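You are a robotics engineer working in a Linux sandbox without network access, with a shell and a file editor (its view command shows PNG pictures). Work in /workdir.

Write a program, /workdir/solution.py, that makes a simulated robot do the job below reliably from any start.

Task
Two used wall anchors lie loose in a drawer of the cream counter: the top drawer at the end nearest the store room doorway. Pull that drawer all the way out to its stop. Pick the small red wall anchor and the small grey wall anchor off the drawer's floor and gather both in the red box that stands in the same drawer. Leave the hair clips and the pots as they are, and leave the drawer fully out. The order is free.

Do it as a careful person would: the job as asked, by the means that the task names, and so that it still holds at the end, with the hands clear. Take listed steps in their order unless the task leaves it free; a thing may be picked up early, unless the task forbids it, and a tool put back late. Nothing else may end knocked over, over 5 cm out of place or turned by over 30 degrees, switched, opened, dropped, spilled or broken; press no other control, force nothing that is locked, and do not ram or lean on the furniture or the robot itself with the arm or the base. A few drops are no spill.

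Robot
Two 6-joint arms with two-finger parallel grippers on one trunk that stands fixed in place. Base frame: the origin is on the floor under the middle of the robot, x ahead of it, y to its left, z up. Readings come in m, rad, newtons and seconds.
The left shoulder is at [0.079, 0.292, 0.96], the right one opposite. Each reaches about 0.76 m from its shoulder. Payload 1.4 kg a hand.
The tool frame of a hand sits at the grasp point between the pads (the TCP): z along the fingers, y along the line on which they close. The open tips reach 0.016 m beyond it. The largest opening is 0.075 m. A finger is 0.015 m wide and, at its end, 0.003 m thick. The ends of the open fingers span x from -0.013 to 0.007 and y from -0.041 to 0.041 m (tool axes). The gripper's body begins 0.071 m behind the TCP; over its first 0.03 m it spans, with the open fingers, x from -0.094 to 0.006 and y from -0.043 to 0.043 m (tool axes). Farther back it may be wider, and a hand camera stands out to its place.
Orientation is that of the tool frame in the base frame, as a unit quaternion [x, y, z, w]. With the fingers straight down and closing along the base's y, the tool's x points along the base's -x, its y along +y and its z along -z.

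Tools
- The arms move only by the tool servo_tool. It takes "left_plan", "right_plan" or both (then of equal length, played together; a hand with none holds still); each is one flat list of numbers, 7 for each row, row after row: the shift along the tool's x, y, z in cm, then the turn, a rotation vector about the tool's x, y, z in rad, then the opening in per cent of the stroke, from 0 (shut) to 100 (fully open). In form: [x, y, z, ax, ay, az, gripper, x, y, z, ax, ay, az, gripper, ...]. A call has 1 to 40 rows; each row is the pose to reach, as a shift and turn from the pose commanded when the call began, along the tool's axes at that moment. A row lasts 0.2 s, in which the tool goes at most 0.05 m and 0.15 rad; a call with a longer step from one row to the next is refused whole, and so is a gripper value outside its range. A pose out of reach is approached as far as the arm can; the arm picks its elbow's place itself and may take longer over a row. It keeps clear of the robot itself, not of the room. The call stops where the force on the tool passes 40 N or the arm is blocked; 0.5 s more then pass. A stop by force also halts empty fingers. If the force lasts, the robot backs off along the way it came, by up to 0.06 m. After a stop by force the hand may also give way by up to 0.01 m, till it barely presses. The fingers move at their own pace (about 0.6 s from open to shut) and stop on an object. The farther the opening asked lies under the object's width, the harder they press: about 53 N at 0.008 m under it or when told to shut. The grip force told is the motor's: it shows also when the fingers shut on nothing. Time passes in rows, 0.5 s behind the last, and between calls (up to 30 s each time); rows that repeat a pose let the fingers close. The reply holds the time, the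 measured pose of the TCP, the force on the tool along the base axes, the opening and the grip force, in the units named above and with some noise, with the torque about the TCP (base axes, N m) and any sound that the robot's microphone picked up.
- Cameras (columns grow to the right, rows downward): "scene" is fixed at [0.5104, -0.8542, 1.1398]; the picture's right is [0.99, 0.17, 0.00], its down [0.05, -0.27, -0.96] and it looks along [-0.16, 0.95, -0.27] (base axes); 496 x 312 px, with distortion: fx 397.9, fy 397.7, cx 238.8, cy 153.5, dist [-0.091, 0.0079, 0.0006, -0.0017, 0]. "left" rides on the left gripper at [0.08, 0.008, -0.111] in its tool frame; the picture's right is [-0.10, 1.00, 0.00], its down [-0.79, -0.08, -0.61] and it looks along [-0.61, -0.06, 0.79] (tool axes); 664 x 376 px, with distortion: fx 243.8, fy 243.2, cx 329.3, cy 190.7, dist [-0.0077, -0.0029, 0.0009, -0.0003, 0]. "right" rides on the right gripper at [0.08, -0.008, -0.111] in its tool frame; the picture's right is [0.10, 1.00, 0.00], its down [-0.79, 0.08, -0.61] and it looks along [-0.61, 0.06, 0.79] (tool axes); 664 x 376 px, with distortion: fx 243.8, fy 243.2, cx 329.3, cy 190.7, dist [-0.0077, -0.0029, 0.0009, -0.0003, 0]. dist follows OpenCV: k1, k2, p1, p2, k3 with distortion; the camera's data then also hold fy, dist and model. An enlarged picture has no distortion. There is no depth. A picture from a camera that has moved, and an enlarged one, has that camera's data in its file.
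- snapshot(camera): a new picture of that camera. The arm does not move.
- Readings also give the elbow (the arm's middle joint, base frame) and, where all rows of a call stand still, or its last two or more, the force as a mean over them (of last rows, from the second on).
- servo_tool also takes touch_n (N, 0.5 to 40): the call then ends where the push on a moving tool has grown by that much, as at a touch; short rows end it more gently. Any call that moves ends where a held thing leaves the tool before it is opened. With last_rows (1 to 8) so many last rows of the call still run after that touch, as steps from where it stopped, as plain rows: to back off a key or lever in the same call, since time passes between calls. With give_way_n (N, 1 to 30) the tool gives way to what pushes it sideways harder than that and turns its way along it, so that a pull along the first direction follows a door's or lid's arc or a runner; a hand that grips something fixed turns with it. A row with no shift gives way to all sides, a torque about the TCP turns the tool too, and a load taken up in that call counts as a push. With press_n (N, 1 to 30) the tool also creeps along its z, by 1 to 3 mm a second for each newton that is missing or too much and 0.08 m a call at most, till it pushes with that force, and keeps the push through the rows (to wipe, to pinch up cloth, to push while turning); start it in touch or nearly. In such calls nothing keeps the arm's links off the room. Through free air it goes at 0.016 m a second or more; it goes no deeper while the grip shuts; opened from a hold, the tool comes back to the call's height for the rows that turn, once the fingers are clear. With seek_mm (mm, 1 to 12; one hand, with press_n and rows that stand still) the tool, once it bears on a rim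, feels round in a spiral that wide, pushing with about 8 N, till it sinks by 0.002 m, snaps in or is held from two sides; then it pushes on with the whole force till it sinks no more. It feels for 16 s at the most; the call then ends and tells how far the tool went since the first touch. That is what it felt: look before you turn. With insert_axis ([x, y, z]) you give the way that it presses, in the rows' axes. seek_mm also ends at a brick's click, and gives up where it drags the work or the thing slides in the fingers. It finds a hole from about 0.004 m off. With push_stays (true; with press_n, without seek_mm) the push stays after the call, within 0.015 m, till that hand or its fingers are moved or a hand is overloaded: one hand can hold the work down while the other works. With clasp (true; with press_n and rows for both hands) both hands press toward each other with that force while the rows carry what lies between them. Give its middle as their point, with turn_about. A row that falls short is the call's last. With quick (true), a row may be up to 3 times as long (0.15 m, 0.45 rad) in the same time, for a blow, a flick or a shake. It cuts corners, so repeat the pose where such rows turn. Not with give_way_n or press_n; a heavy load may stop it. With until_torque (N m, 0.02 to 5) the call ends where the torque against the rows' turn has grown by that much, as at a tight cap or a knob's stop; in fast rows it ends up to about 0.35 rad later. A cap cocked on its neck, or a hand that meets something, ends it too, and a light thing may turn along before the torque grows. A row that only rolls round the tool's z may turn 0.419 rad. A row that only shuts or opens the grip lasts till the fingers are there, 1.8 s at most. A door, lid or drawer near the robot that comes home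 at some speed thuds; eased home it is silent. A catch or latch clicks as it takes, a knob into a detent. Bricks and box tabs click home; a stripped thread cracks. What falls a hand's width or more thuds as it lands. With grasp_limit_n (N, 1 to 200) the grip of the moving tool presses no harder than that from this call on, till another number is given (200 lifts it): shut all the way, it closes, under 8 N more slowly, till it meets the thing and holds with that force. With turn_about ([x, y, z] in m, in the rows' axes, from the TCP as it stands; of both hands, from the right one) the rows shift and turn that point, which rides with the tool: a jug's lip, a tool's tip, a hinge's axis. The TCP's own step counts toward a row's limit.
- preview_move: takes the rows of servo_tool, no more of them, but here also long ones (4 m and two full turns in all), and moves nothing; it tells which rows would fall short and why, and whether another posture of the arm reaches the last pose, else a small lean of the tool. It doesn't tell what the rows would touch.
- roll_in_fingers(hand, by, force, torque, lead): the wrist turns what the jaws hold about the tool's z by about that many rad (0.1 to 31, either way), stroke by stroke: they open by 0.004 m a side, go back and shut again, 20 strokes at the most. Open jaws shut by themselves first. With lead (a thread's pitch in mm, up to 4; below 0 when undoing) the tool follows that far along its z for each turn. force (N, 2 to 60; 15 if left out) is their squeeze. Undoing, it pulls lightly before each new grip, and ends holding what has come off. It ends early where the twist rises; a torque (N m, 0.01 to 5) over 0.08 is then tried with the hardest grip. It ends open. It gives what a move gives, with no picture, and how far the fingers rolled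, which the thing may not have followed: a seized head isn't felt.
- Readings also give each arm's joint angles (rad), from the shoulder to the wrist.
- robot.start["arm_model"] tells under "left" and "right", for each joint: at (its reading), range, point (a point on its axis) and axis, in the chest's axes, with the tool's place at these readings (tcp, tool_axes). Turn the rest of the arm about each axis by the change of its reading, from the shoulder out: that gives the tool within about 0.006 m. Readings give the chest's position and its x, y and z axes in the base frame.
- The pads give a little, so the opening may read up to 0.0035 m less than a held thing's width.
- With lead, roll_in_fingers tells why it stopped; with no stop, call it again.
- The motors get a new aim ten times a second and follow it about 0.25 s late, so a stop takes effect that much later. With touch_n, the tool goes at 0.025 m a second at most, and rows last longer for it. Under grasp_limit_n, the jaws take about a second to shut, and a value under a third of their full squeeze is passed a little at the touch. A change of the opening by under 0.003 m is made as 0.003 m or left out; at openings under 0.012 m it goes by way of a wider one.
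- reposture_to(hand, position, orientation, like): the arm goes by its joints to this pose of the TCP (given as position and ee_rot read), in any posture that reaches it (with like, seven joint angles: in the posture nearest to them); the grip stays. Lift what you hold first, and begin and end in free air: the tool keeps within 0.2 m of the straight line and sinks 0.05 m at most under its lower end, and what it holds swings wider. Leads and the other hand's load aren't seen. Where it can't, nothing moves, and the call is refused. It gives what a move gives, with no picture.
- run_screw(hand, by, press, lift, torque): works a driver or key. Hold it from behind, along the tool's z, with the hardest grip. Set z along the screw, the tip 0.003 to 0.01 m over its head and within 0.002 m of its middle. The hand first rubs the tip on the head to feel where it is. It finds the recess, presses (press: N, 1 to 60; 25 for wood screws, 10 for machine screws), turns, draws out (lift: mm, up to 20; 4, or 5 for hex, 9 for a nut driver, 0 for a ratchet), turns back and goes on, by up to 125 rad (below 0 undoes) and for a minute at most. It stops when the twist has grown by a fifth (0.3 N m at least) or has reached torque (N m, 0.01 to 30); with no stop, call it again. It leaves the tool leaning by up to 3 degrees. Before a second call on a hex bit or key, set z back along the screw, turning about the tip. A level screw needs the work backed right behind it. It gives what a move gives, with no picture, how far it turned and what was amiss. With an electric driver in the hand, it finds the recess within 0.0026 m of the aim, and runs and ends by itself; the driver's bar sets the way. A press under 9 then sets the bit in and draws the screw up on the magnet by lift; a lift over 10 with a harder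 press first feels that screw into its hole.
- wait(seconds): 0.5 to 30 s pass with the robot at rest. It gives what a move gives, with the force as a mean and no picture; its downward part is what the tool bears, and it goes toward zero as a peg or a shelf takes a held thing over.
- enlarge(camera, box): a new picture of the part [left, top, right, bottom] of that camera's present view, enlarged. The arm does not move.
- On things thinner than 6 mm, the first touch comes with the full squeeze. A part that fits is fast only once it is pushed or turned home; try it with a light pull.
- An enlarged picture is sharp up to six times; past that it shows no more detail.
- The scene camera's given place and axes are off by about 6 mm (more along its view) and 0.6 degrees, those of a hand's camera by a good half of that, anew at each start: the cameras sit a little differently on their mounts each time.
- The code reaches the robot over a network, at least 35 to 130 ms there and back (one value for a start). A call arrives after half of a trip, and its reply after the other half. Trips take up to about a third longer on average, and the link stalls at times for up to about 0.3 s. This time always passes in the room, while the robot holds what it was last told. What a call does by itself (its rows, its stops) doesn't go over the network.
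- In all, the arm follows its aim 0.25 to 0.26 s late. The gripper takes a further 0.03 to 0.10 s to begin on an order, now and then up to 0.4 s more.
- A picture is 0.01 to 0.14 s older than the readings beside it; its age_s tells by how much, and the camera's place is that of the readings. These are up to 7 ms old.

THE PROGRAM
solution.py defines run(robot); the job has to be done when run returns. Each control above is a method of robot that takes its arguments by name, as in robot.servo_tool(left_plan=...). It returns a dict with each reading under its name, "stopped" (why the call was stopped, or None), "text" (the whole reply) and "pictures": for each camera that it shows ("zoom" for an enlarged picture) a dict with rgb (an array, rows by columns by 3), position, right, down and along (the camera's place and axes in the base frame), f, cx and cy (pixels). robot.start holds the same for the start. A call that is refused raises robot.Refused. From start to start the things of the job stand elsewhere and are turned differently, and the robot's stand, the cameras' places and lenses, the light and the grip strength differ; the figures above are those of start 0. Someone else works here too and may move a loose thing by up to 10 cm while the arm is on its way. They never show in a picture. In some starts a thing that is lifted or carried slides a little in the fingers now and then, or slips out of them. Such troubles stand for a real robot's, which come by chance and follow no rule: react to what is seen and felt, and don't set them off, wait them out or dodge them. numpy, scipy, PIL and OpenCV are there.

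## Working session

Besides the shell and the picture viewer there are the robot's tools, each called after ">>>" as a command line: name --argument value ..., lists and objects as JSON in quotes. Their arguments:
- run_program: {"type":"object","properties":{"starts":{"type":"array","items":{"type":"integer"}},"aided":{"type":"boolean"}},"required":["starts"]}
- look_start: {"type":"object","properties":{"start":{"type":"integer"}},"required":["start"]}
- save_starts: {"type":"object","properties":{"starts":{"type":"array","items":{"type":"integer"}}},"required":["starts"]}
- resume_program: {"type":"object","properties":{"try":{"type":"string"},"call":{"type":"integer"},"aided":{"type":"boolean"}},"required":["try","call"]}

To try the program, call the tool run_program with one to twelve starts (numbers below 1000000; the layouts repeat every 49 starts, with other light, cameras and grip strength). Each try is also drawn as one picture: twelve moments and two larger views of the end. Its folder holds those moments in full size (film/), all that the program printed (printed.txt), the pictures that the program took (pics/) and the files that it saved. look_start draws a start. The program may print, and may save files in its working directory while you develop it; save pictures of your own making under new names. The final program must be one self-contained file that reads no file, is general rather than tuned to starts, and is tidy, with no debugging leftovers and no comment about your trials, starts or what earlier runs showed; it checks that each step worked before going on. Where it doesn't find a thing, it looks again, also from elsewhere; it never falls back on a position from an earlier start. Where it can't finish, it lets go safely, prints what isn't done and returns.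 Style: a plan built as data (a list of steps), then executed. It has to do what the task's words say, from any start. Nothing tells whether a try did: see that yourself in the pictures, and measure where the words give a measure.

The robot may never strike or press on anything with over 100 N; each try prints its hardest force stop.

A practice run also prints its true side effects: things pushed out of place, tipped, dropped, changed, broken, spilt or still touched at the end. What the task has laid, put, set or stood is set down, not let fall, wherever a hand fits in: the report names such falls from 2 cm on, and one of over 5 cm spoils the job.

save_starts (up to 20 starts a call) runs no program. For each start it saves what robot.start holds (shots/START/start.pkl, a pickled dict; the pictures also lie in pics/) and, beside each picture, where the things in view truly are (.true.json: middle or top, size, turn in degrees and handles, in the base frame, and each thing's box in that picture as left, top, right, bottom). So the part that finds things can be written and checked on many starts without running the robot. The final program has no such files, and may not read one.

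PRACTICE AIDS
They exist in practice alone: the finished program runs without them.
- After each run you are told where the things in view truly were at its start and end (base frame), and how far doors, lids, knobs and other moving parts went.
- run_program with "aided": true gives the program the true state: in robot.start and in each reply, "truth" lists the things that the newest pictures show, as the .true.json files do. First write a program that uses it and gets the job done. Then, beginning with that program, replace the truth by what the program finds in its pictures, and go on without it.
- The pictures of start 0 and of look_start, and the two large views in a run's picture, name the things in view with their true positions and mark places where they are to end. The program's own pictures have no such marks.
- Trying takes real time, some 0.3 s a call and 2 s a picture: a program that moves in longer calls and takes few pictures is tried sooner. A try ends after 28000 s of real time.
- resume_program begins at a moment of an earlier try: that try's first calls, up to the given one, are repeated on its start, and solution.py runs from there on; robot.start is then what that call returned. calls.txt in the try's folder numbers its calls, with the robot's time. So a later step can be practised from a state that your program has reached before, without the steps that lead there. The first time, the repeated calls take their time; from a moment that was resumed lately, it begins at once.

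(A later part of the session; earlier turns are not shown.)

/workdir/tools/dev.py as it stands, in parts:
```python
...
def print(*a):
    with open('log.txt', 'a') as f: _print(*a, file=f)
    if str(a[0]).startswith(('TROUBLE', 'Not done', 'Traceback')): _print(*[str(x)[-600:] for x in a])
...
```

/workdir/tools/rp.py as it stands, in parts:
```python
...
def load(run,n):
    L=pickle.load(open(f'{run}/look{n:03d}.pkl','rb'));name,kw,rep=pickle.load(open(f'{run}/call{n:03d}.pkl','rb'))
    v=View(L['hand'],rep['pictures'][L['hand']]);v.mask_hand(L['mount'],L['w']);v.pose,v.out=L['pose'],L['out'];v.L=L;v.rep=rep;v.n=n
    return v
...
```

```bash
cd /workdir; cat > tools/t42.py <<'EOF'
import pickle,numpy as np
np.set_printoptions(precision=2,suppress=True,linewidth=200)
P=pickle.load(open('view/allp0.pkl','rb'))+pickle.load(open('view/allp1.pkl','rb'))
print(len(P),len({(d,n) for d,n,_,_ in P}))
def rest(g):
    col,c,L,W,m,tone,sl,tap,fill,fb,bb,bs=g
    return max(abs(W-0.0086*np.hypot(1,sl[1]))/0.004,(1-fill)/0.4,tap/0.45,(1-bs.max())/0.35,np.hypot(*sl)/2.2,abs(tone[0]+tone[1]+0.54)/0.45 if col=='grey' else 0)
for col in 'red','grey':
    C=[]
    for d,n,t,g in P:
        if g[0]!=col or g[4]<1: continue
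        fb,bb=g[9],g[10];op=np.maximum((1-fb)/0.3,(1-bb)/0.6)<1
        if op.sum()==1 and fb[~op][0]<=0.7 and rest(g)<1 and g[2]<0.048: C.append((d,n,t,g))
    for lo,hi in ((10,20),(20,25),(25,30),(30,35),(35,42),(42,48)):
        S=[x for x in C if lo<=x[3][2]*1e3<hi]
        print(col,lo,hi,'true',sum(x[2]<0.02 for x in S),'false',sum(x[2]>=0.02 for x in S))
    for d,n,t,g in C:
        if t>=0.02 and g[2]>0.028: print('  FALSE',d,n,(g[1]*1e3).round(),'L%.0f W%.0f rest%.2f'%(g[2]*1e3,g[3]*1e3,rest(g)),g[5],'sl',g[6],'tap%.2f fill%.2f'%(g[7],g[8]),g[9],g[10],g[11])
EOF
python tools/t42.py | cut -c1-190 | head -90
```

```text
7333 1586
red 10 20 true 3 false 1
red 20 25 true 7 false 2
red 25 30 true 5 false 2
red 30 35 true 7 false 4
red 35 42 true 20 false 12
red 42 48 true 5 false 15
  FALSE 014_start13 33 [203.  76.] L35 W16 rest0.92 [-0.57  0.95  1.07] sl [0.19 0.95] tap0.12 fill0.88 [0. 1.] [0.08 1.  ] [1. 1.]
  FALSE 014_start21 35 [119.  10.] L42 W14 rest0.90 [-0.69  1.18  1.26] sl [0.54 0.73] tap0.19 fill0.90 [0. 1.] [0. 1.] [1.   0.86]
  FALSE 016_start1003 53 [187.  77.] L40 W15 rest0.81 [-0.65  0.97  1.06] sl [0.54 0.99] tap0.16 fill0.90 [0. 1.] [0. 1.] [1. 1.]
  FALSE 017_start1026 58 [120.  -3.] L42 W11 rest0.75 [-0.58  0.78  0.84] sl [0.55 0.37] tap0.34 fill0.83 [1. 0.] [1. 0.] [1. 1.]
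  FALSE 018_start1030 81 [142. 163.] L44 W12 rest0.89 [-0.56  0.67  0.75] sl [0.13 0.26] tap0.31 fill0.86 [0. 1.] [0. 1.] [1. 1.]
  FALSE 019_start2021 46 [119.   3.] L35 W18 rest0.85 [-0.64  1.1   1.11] sl [0.77 1.71] tap0.24 fill0.83 [0. 1.] [0. 1.] [0.71 0.86]
  FALSE 019_start2021 67 [121.  26.] L43 W13 rest0.82 [-0.82  1.1   1.15] sl [1.08 1.  ] tap0.37 fill0.83 [1. 0.] [1. 0.] [1. 1.]
  FALSE 019_start2021 106 [122.  28.] L32 W11 rest0.75 [-0.57  0.83  0.87] sl [1.35 0.74] tap0.34 fill0.86 [1. 0.] [1. 0.] [1. 1.]
  FALSE 019_start2034 49 [178.  91.] L47 W10 rest0.66 [-0.64  0.86  0.94] sl [0.92 0.5 ] tap0.21 fill0.74 [1. 0.] [1. 0.] [0.43 1.  ]
  FALSE 019_start2034 54 [177.  93.] L43 W10 rest0.70 [-0.65  0.84  0.93] sl [1.35 0.72] tap0.23 fill0.76 [1. 0.] [1. 0.] [0.43 1.  ]
  FALSE 020_start4913 30 [202.  81.] L48 W14 rest0.80 [-0.65  0.96  1.07] sl [0.12 0.84] tap0.26 fill0.88 [0. 1.] [0.33 1.  ] [0.57 1.  ]
  FALSE 020_start4962 32 [201.  74.] L34 W16 rest0.97 [-0.56  0.96  1.07] sl [0.2  0.91] tap0.14 fill0.87 [0. 1.] [0.08 1.  ] [1. 1.]
  FALSE 020_start4962 40 [202.  76.] L38 W15 rest0.95 [-0.59  0.96  1.07] sl [0.13 0.87] tap0.20 fill0.88 [0. 1.] [0.25 1.  ] [1. 1.]
  FALSE 020_start4962 81 [174. 156.] L42 W13 rest0.96 [-0.62  0.95  1.03] sl [0.32 0.39] tap0.32 fill0.84 [0. 1.] [0. 1.] [0.71 1.  ]
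  FALSE 023_start160 34 [205.  93.] L43 W8 rest0.89 [-0.63  1.    1.12] sl [0.67 0.32] tap0.40 fill0.77 [1. 0.] [1. 0.] [0.29 1.  ]
  FALSE 023_start87 31 [142. 153.] L34 W10 rest0.58 [-0.17  0.24  0.41] sl [0.14 0.13] tap0.21 fill0.77 [0. 1.] [0. 1.] [0. 1.]
  FALSE 023_start87 74 [140. 153.] L39 W13 rest0.97 [-0.88  1.08  1.14] sl [1.01 0.1 ] tap0.29 fill0.83 [0. 1.] [0. 1.] [0.86 1.  ]
  FALSE 014_start14 36 [121.   1.] L48 W11 rest0.53 [-0.69  1.01  1.13] sl [0.76 0.39] tap0.19 fill0.80 [1. 0.] [1. 0.] [0.86 1.  ]
  FALSE 014_start14 38 [117.   5.] L37 W11 rest0.69 [-0.47  0.99  1.11] sl [1.03 0.64] tap0.31 fill0.89 [1. 0.] [1. 0.] [0.29 1.  ]
  FALSE 017_start1025 36 [124.  -7.] L43 W11 rest0.87 [-0.5   0.5   0.68] sl [1.   0.11] tap0.21 fill0.65 [1. 0.] [0.67 0.42] [0.29 1.  ]
  FALSE 018_start1027 35 [169.  93.] L44 W11 rest0.54 [-0.74  0.95  0.99] sl [0.71 0.64] tap0.02 fill0.79 [1. 0.] [1. 0.] [0.57 1.  ]
  FALSE 018_start1027 37 [170.  97.] L36 W11 rest0.62 [-0.69  0.95  0.98] sl [1.04 0.87] tap0.01 fill0.79 [1. 0.] [1. 0.] [0.57 1.  ]
  FALSE 018_start1027 42 [170.  98.] L36 W12 rest0.87 [-0.73  0.98  0.99] sl [1.5  1.18] tap0.05 fill0.79 [1. 0.] [1. 0.] [0.57 1.  ]
  FALSE 018_start1027 48 [165.  94.] L47 W10 rest0.71 [-0.36  0.4   0.56] sl [1.49 0.47] tap0.20 fill0.89 [1. 0.] [1. 0.] [0. 1.]
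  FALSE 018_start1033 84 [ 91. 111.] L44 W9 rest0.61 [-0.4   0.91  1.04] sl [0.8  0.18] tap0.20 fill0.76 [1. 0.] [1. 0.] [0.57 1.  ]
  FALSE 019_start2027 27 [209.  91.] L48 W12 rest0.63 [-0.6   0.82  0.89] sl [0.16 0.71] tap0.29 fill0.84 [1. 0.] [1. 0.] [1.   0.57]
  FALSE 019_start2040 79 [189.  81.] L42 W13 rest0.88 [-0.73  0.99  1.06] sl [0.25 0.38] tap0.28 fill0.86 [0. 1.] [0. 1.] [0.86 1.  ]
  FALSE 020_start5011 42 [203.  80.] L45 W15 rest0.84 [-0.67  0.99  1.1 ] sl [0.14 0.87] tap0.21 fill0.89 [0. 1.] [0.17 1.  ] [1. 1.]
  FALSE 022_start13 33 [203.  78.] L36 W15 rest0.85 [-0.55  0.95  1.08] sl [0.2  0.91] tap0.17 fill0.87 [0. 1.] [0.08 1.  ] [1. 1.]
  FALSE 022_start13 43 [204.  74.] L34 W16 rest0.98 [-0.6   0.95  1.07] sl [0.1  0.97] tap0.14 fill0.86 [0. 1.] [0.17 1.  ] [1. 1.]
  FALSE 023_start93 63 [ 89. 132.] L43 W9 rest0.63 [-0.77  1.03  1.1 ] sl [1.12 0.03] tap0.17 fill0.75 [1. 0.] [1. 0.] [0.43 1.  ]
grey 10 20 true 23 false 4
grey 20 25 true 38 false 1
grey 25 30 true 43 false 2
grey 30 35 true 41 false 1
grey 35 42 true 86 false 5
grey 42 48 true 8 false 5
  FALSE 014_start21 27 [ 395. -133.] L37 W7 rest0.95 [ 0.02 -0.13 -0.03] sl [1.21 0.81] tap0.20 fill0.74 [0. 1.] [0.67 1.  ] [1.   0.43]
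  FALSE 015_start7 51 [268.  67.] L48 W10 rest0.67 [-0.36 -0.19 -0.06] sl [1.27 0.01] tap0.30 fill0.86 [0. 1.] [0. 1.] [1. 1.]
  FALSE 016_start1003 53 [156.  80.] L44 W14 rest0.92 [ 0.17 -0.3  -0.11] sl [0.71 1.09] tap0.14 fill0.89 [0. 1.] [0. 1.] [1. 1.]
  FALSE 016_start1008 27 [ 393. -130.] L44 W10 rest0.95 [ 0.03 -0.15 -0.03] sl [1.25 0.77] tap0.09 fill0.67 [0. 1.] [0. 1.] [1.   0.29]
  FALSE 020_start4913 30 [171.  77.] L39 W14 rest0.91 [ 0.2  -0.33 -0.11] sl [0.22 0.96] tap0.16 fill0.89 [0. 1.] [0.08 1.  ] [1. 1.]
  FALSE 020_start4913 30 [229.  84.] L43 W9 rest0.92 [ 0.02 -0.15  0.1 ] sl [0.18 0.7 ] tap0.11 fill0.75 [0. 1.] [0.   0.92] [1. 0.]
  FALSE 020_start4916 31 [386. -25.] L39 W10 rest0.98 [-0.03 -0.14 -0.03] sl [0.74 0.61] tap0.44 fill0.71 [0. 1.] [1. 1.] [1.   0.57]
  FALSE 023_start160 28 [ 386. -122.] L36 W6 rest0.90 [ 0.01 -0.15 -0.04] sl [1.34 0.46] tap0.25 fill0.75 [0.5 1. ] [0.83 1.  ] [1. 0.]
  FALSE 016_start1002 63 [180.  51.] L48 W12 rest0.95 [-0.16 -0.34  0.07] sl [1.04 0.08] tap0.39 fill0.79 [1. 0.] [1. 0.] [1. 1.]
  FALSE 020_start4950 30 [385. -30.] L33 W9 rest0.84 [-0.02 -0.14 -0.03] sl [0.81 0.5 ] tap0.24 fill0.77 [0.42 1.  ] [0.67 1.  ] [1.   0.29]
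  FALSE 023_start50 28 [ 396. -129.] L42 W10 rest1.00 [ 0.07 -0.16 -0.04] sl [0.99 1.1 ] tap0.12 fill0.71 [0. 1.] [0. 1.] [1.   0.71]
```

```bash
cd /workdir; sed -n 1,95p src/b_see.py; cat tools/ed.py
```

```text
# ------------------------------------------------------------------------------- pictures and where they are from

class View:
    """An undistorted hand picture; `pose` is its camera's and `out` the drawer's, once they are fitted."""

    def __init__(self, hand, picture):
        self.hand = hand
        self.lens = np.array([[picture["f"], 0, picture["cx"]],
                              [0, picture.get("fy", picture["f"]), picture["cy"]], [0, 0, 1]])
        self.rgb = cv2.undistort(picture["rgb"], self.lens, np.array(picture.get("dist", np.zeros(5))))
        axes = Rotation.from_matrix(np.transpose([picture["right"], picture["down"], picture["along"]]))
        self.told = frame(picture["position"], axes.as_matrix())
        level = np.log(self.rgb.astype(np.float32) + 12)
        self.tones = np.dstack([level.mean(2), level[..., 0] - level[..., 2], level[..., 0] - level[..., 1]])
        self.blocked = self.pose = self.out = self.fit = None

    def pixels(self, points, camera=None):
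        local = carried(inv(self.pose if camera is None else camera), points)
        return local[..., :2] / np.maximum(local[..., 2:], 1e-3) * self.lens.diagonal()[:2] + self.lens[:2, 2]

    def mask_hand(self, mount, opening):
        self.blocked = np.ones(self.rgb.shape[:2], np.uint8)
        self.blocked[5:-5, 5:-5] = 0
        for part in finger_points(opening, 1), finger_points(opening, -1), body_points(opening):
            hull = cv2.convexHull(self.pixels(part, mount).round().astype(np.int32))
            cv2.fillConvexPoly(self.blocked, hull, 1)
            cv2.polylines(self.blocked, [hull], True, 1, 7)

    def in_sight(self, pixels):
        return lookup(self.blocked, pixels) == 0


def lookup(image, pixels):
    """The image at the nearest pixels; places beyond its border read as the border."""
    whole = np.clip(pixels + 0.5, 0, [image.shape[1] - 1, image.shape[0] - 1]).astype(int)
    return image[whole[..., 1], whole[..., 0]]


def sample(image, pixels):
    """The image between its pixels, at a two-dimensional array of places."""
    return cv2.remap(image, np.clip(pixels, -1e4, 1e4).astype(np.float32), None, cv2.INTER_LINEAR,
                     borderMode=cv2.BORDER_REPLICATE)


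def fit_mount(view, mount, opening):
    """Where the camera truly sits on the hand, from the outline of the open fingers."""
    z = np.arange(0.011, -0.03, -0.002)
    inner = np.c_[np.interp(z, [-0.03, 0, 0.011], [-0.0365, -0.0156, -0.0065]), np.full_like(z, opening / 2), z]
    outer = np.c_[np.full_like(z, FINGER_FRONT), opening / 2 + np.interp(z, FINGER_Z, FINGER_THICK), z]
    points, normals = [], []
    for side, (edge, outward) in product((1, -1), ((inner, -1), (outer, 1))):
        points.append(edge * [1, side, 1])
        normal = unit(np.gradient(view.pixels(points[-1], mount), axis=0))[:, ::-1] * [1, -1]
        normals.append(normal * np.sign(normal[:, :1]) * side * outward)
    points, normals = np.concatenate(points), np.concatenate(normals)
    shade = cv2.GaussianBlur(np.sqrt(view.rgb.max(2).astype(np.float32)), (0, 0), 1.2)
    slope = np.dstack(np.gradient(shade)[::-1])
    for span, count in (0.011, 23), (0.001, 9):
        tries = shifted(mount, grid(*[np.linspace(-span, span, count)] * 3))
        mount = tries[np.tanh(dot(sample(slope, view.pixels(points, tries)), normals) / 2).sum(1).argmax()]
    return mount


class Lines:
    """The straight lines of a picture, most of which run along the counter's axes."""

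    def __init__(self, view):
        grey = cv2.cvtColor(view.rgb, cv2.COLOR_RGB2GRAY)
        found = cv2.createLineSegmentDetector(cv2.LSD_REFINE_STD, 0.8, 0.6, 1.0).detect(grey)[0]
        ends = np.zeros((0, 2, 2)) if found is None else found.reshape(-1, 2, 2).astype(float)
        self.ends = ends[(norm(ends[:, 0] - ends[:, 1]) > 12) & view.in_sight(ends.mean(1))]
        self.length = norm(self.ends[:, 0] - self.ends[:, 1])
        rays = unit(np.concatenate([self.ends, np.ones((len(self.ends), 2, 1))], 2) @ inv(view.lens).T)
        self.normal, self.middle = unit(np.cross(rays[:, 0], rays[:, 1])), unit(rays.sum(1))
        self.shape = grey.shape

    def skew(self, camera):
        """The angle between each line and each of the counter's axes."""
        axes = np.swapaxes(camera[..., :3, :3], -1, -2)
        return np.abs(self.normal @ axes) / np.sqrt(np.maximum(1 - (self.middle @ axes) ** 2, 0.01))

    def agreement(self, camera):
        return np.exp(-0.5 * (self.skew(camera).min(-1) / 0.025) ** 2) @ self.length

    def nearness(self, camera):
        """For each of the counter's axes, how near each pixel is to a line along it."""
        maps = []
        for along in (self.skew(camera) < 0.03 + 1.5 / self.length[:, None]).T:
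            canvas = np.ones(self.shape, np.uint8)
            cv2.polylines(canvas, list(self.ends[along].round().astype(np.int32)), False, 0)
            maps.append(np.exp(-0.5 * (cv2.distanceTransform(canvas, cv2.DIST_L2, 3) / 3.5) ** 2))
        return maps


Fit = namedtuple("Fit", "step information found expected support surprise")
def sub(f,a,b):
    f='src/'+{'a':'a_model','b':'b_see','c':'c_find','d':'d_move','e':'e_task'}[f]+'.py'
    s=open(f).read(); assert s.count(a)==1,(f,a,s.count(a)); open(f,'w').write(s.replace(a,b))
```

```bash
cd /workdir; sed -n 95,330p src/b_see.py
```

```text
Fit = namedtuple("Fit", "step information found expected support surprise")


class EdgeFit:
    """Fits a picture to the counter's edges. A step is seven numbers: the camera's shift and turn from where it is
    expected, and the drawer's shift; `spread` is their covariance beforehand."""

    def __init__(self, view, lines, camera, out, spread, things):
        self.view, self.lines, self.camera, self.out, self.spread = view, lines, camera, out, spread
        self.shut, self.things = out < 0.02, things - [out, 0, 0]
        self.kinds, self.starts, self.ends = counter_edges(out, self.shut)
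        _, starts, ends = counter_edges(out + 1, self.shut)
        self.slides = starts - self.starts, ends - self.ends
        self.random = np.random.default_rng(0)

    def places(self, edge, part, step):
        share = part[:, None]
        slide = self.slides[0][edge] * (1 - share) + self.slides[1][edge] * share
        return self.starts[edge] * (1 - share) + self.ends[edge] * share + slide * step[..., 6, None, None]

    def pixels(self, edge, part, step):
        return self.view.pixels(self.places(edge, part, step), self.camera @ nudge(step))

    def unhidden(self, edge, part, step):
        blocks = np.r_[furniture(self.out + step[6])[:1 if self.shut else None], self.things]
        return ~hidden((self.camera @ nudge(step))[:3, 3], self.places(edge, part, step), blocks)

    def search_turn(self):
        """The step after which the picture's lines run along the counter's axes, and the spread that is left."""
        spread = self.spread[3:6, 3:6]
        whiten = inv(np.linalg.cholesky(spread))
        tries = self.random.multivariate_normal(np.zeros(3), 1.5 * spread, 4000)
        merit = self.lines.agreement(self.camera @ pose(turn=tries)) - 10 * norm(tries @ whiten.T) ** 2
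        turn = least_squares(
            lambda w: np.r_[self.lines.skew(self.camera @ pose(turn=w)).min(-1) * self.lines.length, 0.4 * whiten @ w],
            tries[merit.argmax()], loss="cauchy", f_scale=0.4).x
        gain = self.spread[:, 3:6] @ inv(spread + 0.004**2 * np.eye(3))
        return gain @ turn, self.spread - gain @ self.spread[3:6]

    def search_place(self, step, spread):
        """The few most likely steps around this one after which the counter's edges lie on the picture's lines."""
        counts = np.ceil(norm(self.ends - self.starts) / np.where(self.kinds == "bar", 0.012, 0.03)).astype(int)
        edge = np.repeat(np.arange(len(counts)), counts)
        part = np.concatenate([(np.arange(n) + 0.5) / n for n in counts])
        keep = self.unhidden(edge, part, step)
        edge, part = edge[keep], part[keep]
        axis = np.abs(self.ends - self.starts).argmax(1)[edge]
        nearness = np.dstack(self.lines.nearness(self.camera @ nudge(step))) - 0.2
        nearness[self.view.blocked > 0] = 0
        weight = inv(spread)

        def merit(steps):
            near = lookup(nearness, self.pixels(edge, part, steps))[:, np.arange(len(edge)), axis]
            return near.sum(1) - 0.5 * dot((steps - step) @ weight, steps - step)

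        batches = 30 if np.trace(spread) > 0.05**2 else 3
        tries = self.random.multivariate_normal(step, 1.5 * spread, (batches, 1000))
        best = tries.reshape(-1, 7)[np.argsort(np.concatenate([merit(batch) for batch in tries]))[-4 * batches:]]
        for size in 0.012, 0.006, 0.003:
            jitter = self.random.multivariate_normal(np.zeros(7), inv(weight + np.eye(7) / size**2), (len(best), 60))
            jitter[:, 0] = 0
            best = np.array([tries[merit(tries).argmax()] for tries in best[:, None] + jitter])
        chosen = []
        for candidate in best[np.argsort(-merit(best))]:
            if all(norm(candidate - other) > 0.008 for other in chosen):
                chosen.append(candidate)
        return chosen[:3]

    def stations(self, step):
        """Places on the edges in sight, about ten pixels apart."""
        shape = len(self.kinds), 300
        edge, part = np.repeat(np.arange(shape[0]), shape[1]), np.tile(np.linspace(0, 1, shape[1]), shape[0])
        pixels = self.pixels(edge, part, step)
        seen = (self.view.in_sight(pixels) & self.unhidden(edge, part, step)).reshape(shape)
        run = np.cumsum(norm(np.diff(pixels.reshape(*shape, 2), axis=1)) * seen[:, 1:] * seen[:, :-1], axis=1)
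        chosen = np.pad(np.diff((run + 6) // 10) > 0, ((0, 0), (2, 0))).ravel()
        return edge[chosen], part[chosen]

    def measure(self, edge, part, step, window):
        """Where each edge crosses the normal through its station, and how plain it is there."""
        kind, at = self.kinds[edge], self.pixels(edge, part, step)
        along = unit(self.pixels(edge, part + 1e-3, step) - at)
        normal = along[:, ::-1] * [-1, 1]
        depth = carried(inv(self.camera @ nudge(step)), self.places(edge, part, step))[:, 2]
        radius = (kind == "bar") * HANDLE_RADIUS * self.view.lens[0, 0] / np.maximum(depth, 0.05)
        reach = int(window + radius.max() + 4)
        offsets = np.arange(-reach, reach + 0.1, 0.5)
        across = at[:, None] + offsets[:, None] * normal[:, None]
        profile = np.mean([sample(self.view.tones, across + k * along[:, None]) for k in range(-4, 5, 2)], 0)
        slope = 2 * gaussian_filter1d(profile, 1.6, axis=1, order=1)
        response = np.select([kind[:, None] == k for k in ("gap", "wood", "soft")],
                             [12 * gaussian_filter1d(profile[..., 0], 2, axis=1, order=2), 2 * np.abs(slope[..., 1]),
                              np.abs(slope[..., 0])], norm(slope * [1, 1.5, 1.5]))
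        for k in np.flatnonzero(radius):
            response[k] = np.sqrt(np.interp(offsets + radius[k], offsets, response[k])
                                  * np.interp(offsets - radius[k], offsets, response[k]))
        left, middle, right, offsets = response[:, :-2], response[:, 1:-1], response[:, 2:], offsets[1:-1]
        peaks = middle * (middle >= left) * (middle >= right) * self.view.in_sight(across[:, 1:-1])
        peaks *= np.exp(-(offsets / window) ** 2) * (np.abs(offsets) <= window)
        best = np.arange(len(edge)), peaks.argmax(1)
        offset = offsets[best[1]] + 0.25 * (left - right)[best] / np.minimum((left - 2 * middle + right)[best], -1e-9)
        plain = (peaks[best] > 0.012) * np.tanh(middle[best] / 0.06) / (1 + np.isin(kind, ("soft", "bar")))
        return at + np.clip(offset, -window, window)[:, None] * normal, normal, plain

    def refine(self, step):
        prior, probes = inv(self.spread), np.r_[[np.zeros(7)], 1e-5 * np.eye(7)]
        for window in 7, 5, 4, 3:
            edge, part = self.stations(step)
            if len(edge) < 10:
                return Fit(step, None, 0, 0, 0, 0)
            target, normal, plain = self.measure(edge, part, step, window)
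            for _ in range(4):
                misses = dot(self.pixels(edge, part, step + probes) - target, normal)
                miss, slope = misses[0], (misses[1:] - misses[0]) / 1e-5
                weight = (plain / 0.8) ** 2 / (1 + (miss / max(0.7, window / 4)) ** 2)
                weight /= 1 + np.where(self.kinds[edge] == "soft", 1.2, 0.15) ** 2 * np.bincount(edge, weight)[edge]
                information = slope * weight @ slope.T
                step = step - np.linalg.solve(information + prior, slope @ (weight * miss) + prior @ step)
        found = (plain > 0) & (np.abs(miss) < np.where(self.kinds[edge] == "soft", 2, 1))
        return Fit(step, information, found.sum(), len(edge), plain @ found, step @ prior @ step)

    def fits(self):
        steps = self.search_place(*self.search_turn())
        if np.trace(self.spread) < 0.05**2:
            steps += [np.zeros(7)] + self.search_place(np.zeros(7), self.spread)
        return [self.refine(step) for step in steps]


class Estimate:
    """A Kalman filter over the counter's place (x, y, turn), the drawer's travel and, for each arm, the offsets of
    its joints and the shift and turn of its base."""

    OUT = 3
    OFFSETS = {"left": slice(4, 10), "right": slice(16, 22)}
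    BASE = {"left": slice(10, 16), "right": slice(22, 28)}
    PICTURE_NOISE = np.diag([0.0007] * 3 + [0.002] * 3 + [0.0005]) ** 2

    def __init__(self):
        self.state = np.r_[0.6, np.zeros(27)]
        self.spread = np.diag([0.12, 0.18, 0.2, 0.0003] + ([0.05] * 6 + [0.007] * 3 + [0.012] * 3) * 2) ** 2
        self.mount, self.seen_at, self.located = {}, {}, False

    @property
    def out(self):
        return self.state[self.OUT]

    def set_out(self, out, doubt):
        self.state[self.OUT] = out
        self.spread[self.OUT] = self.spread[:, self.OUT] = 0
        self.spread[self.OUT, self.OUT] = doubt**2

    def doubt_drawer(self, by):
        """Allows for the drawer having moved by about that much."""
        self.spread[self.OUT, self.OUT] += by**2

    def robot_frame(self, state=None):
        x, y, turn = (self.state if state is None else state)[:3]
        return inv(pose((x, y, 0), (0, 0, turn)))

    def arm_frame(self, hand, state=None):
        state = self.state if state is None else state
        return self.robot_frame(state) @ pose(arm_base(hand)) @ nudge(state[self.BASE[hand]]) @ pose(-arm_base(hand))

    def tool(self, hand, q, state=None):
        """Where the tool truly is when the joints read q."""
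        state = self.state if state is None else state
        return self.arm_frame(hand, state) @ arm_chain(hand, q + state[self.OFFSETS[hand]])[0]

    def joints(self, hand, tool):
        """What the joints read when the tool truly has this pose, and how much room they have left there."""
        true = arm_joints(hand, inv(self.arm_frame(hand)) @ tool)
        read = true - self.state[self.OFFSETS[hand]]
        return read, np.minimum(joint_room(true), joint_room(read))

    def linearised(self, hand, q, state):
        states = state + np.r_[[np.zeros(len(state))], 1e-5 * np.eye(len(state))]
        cameras = np.array([self.tool(hand, q, s) for s in states]) @ self.mount[hand]
        return cameras[0], np.c_[between(cameras[0], cameras[1:]) / 1e-5, np.arange(len(state)) == self.OUT].T

    def doubt(self, hand):
        """How far the camera may be from where its last picture was taken to be."""
        slope = self.linearised(hand, self.seen_at[hand], self.state)[1][:3]
        return np.sqrt(np.trace(slope @ self.spread @ slope.T))

    def drift(self, hand, q):
        """The offsets change with the posture, and the drawer may creep."""
        index = np.arange(len(self.state))[self.OFFSETS[hand]]
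        self.spread[index, index] += 0.002**2 + 0.008**2 * np.abs(q - self.seen_at.get(hand, q))
        self.doubt_drawer(0.0003)
        self.seen_at[hand] = q

    def likely_turns(self, view, lines):
        """The ways the counter may face, from the directions of the picture's lines."""
        tilt = np.arange(-0.15, 0.16, 0.025)
        tries = grid(np.arange(-np.pi / 4, np.pi / 4, 0.025), tilt, tilt)
        cameras = frame(np.zeros(3), Rotation.from_euler("ZYX", tries).as_matrix()) @ view.told
        turns = np.pi / 2 * np.arange(-1, 2) - tries[lines.agreement(cameras).argmax(), 0]
        return turns[np.abs(turns) < 1.3]

    def take(self, view, q, things):
        """Fits the view and learns from it; tells whether it fitted. At first the counter is sought all over."""
        self.drift(view.hand, q)
        view.pose, view.out = self.tool(view.hand, q) @ self.mount[view.hand], self.out
        lines, fits = Lines(view), []
        for turn in [self.state[2]] if self.located else self.likely_turns(view, lines):
            state = np.r_[self.state[:2], turn, self.state[3:]]
            camera, slope = self.linearised(view.hand, q, state)
            fitter = EdgeFit(view, lines, camera, self.out, slope @ self.spread @ slope.T + self.PICTURE_NOISE, things)
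            fits += [(fit, camera, state) for fit in fitter.fits()]
        fit, camera, state = max(fits, key=lambda f: 2 * f[0].support - 0.5 * f[0].expected - 1.5 * f[0].surprise)
        view.fit = fit
        least, share = (30, 0.6) if self.located else (100, 0.8)
        if fit.found < max(least, share * fit.expected) or fit.surprise > 50:
            return False
        view.pose, view.out = camera @ nudge(fit.step), self.out + fit.step[6]
        noise, self.state, self.located = inv(fit.information + np.eye(7)) + self.PICTURE_NOISE, state, True
        for _ in range(4):
            camera, slope = self.linearised(view.hand, q, self.state)
            gain = self.spread @ slope.T @ inv(slope @ self.spread @ slope.T + noise)
            miss = np.r_[between(camera, view.pose), view.out - self.out]
            self.state = state + gain @ (miss + slope @ (self.state - state))
        self.spread -= gain @ slope @ self.spread
        self.spread = (self.spread + self.spread.T) / 2
        return True
```

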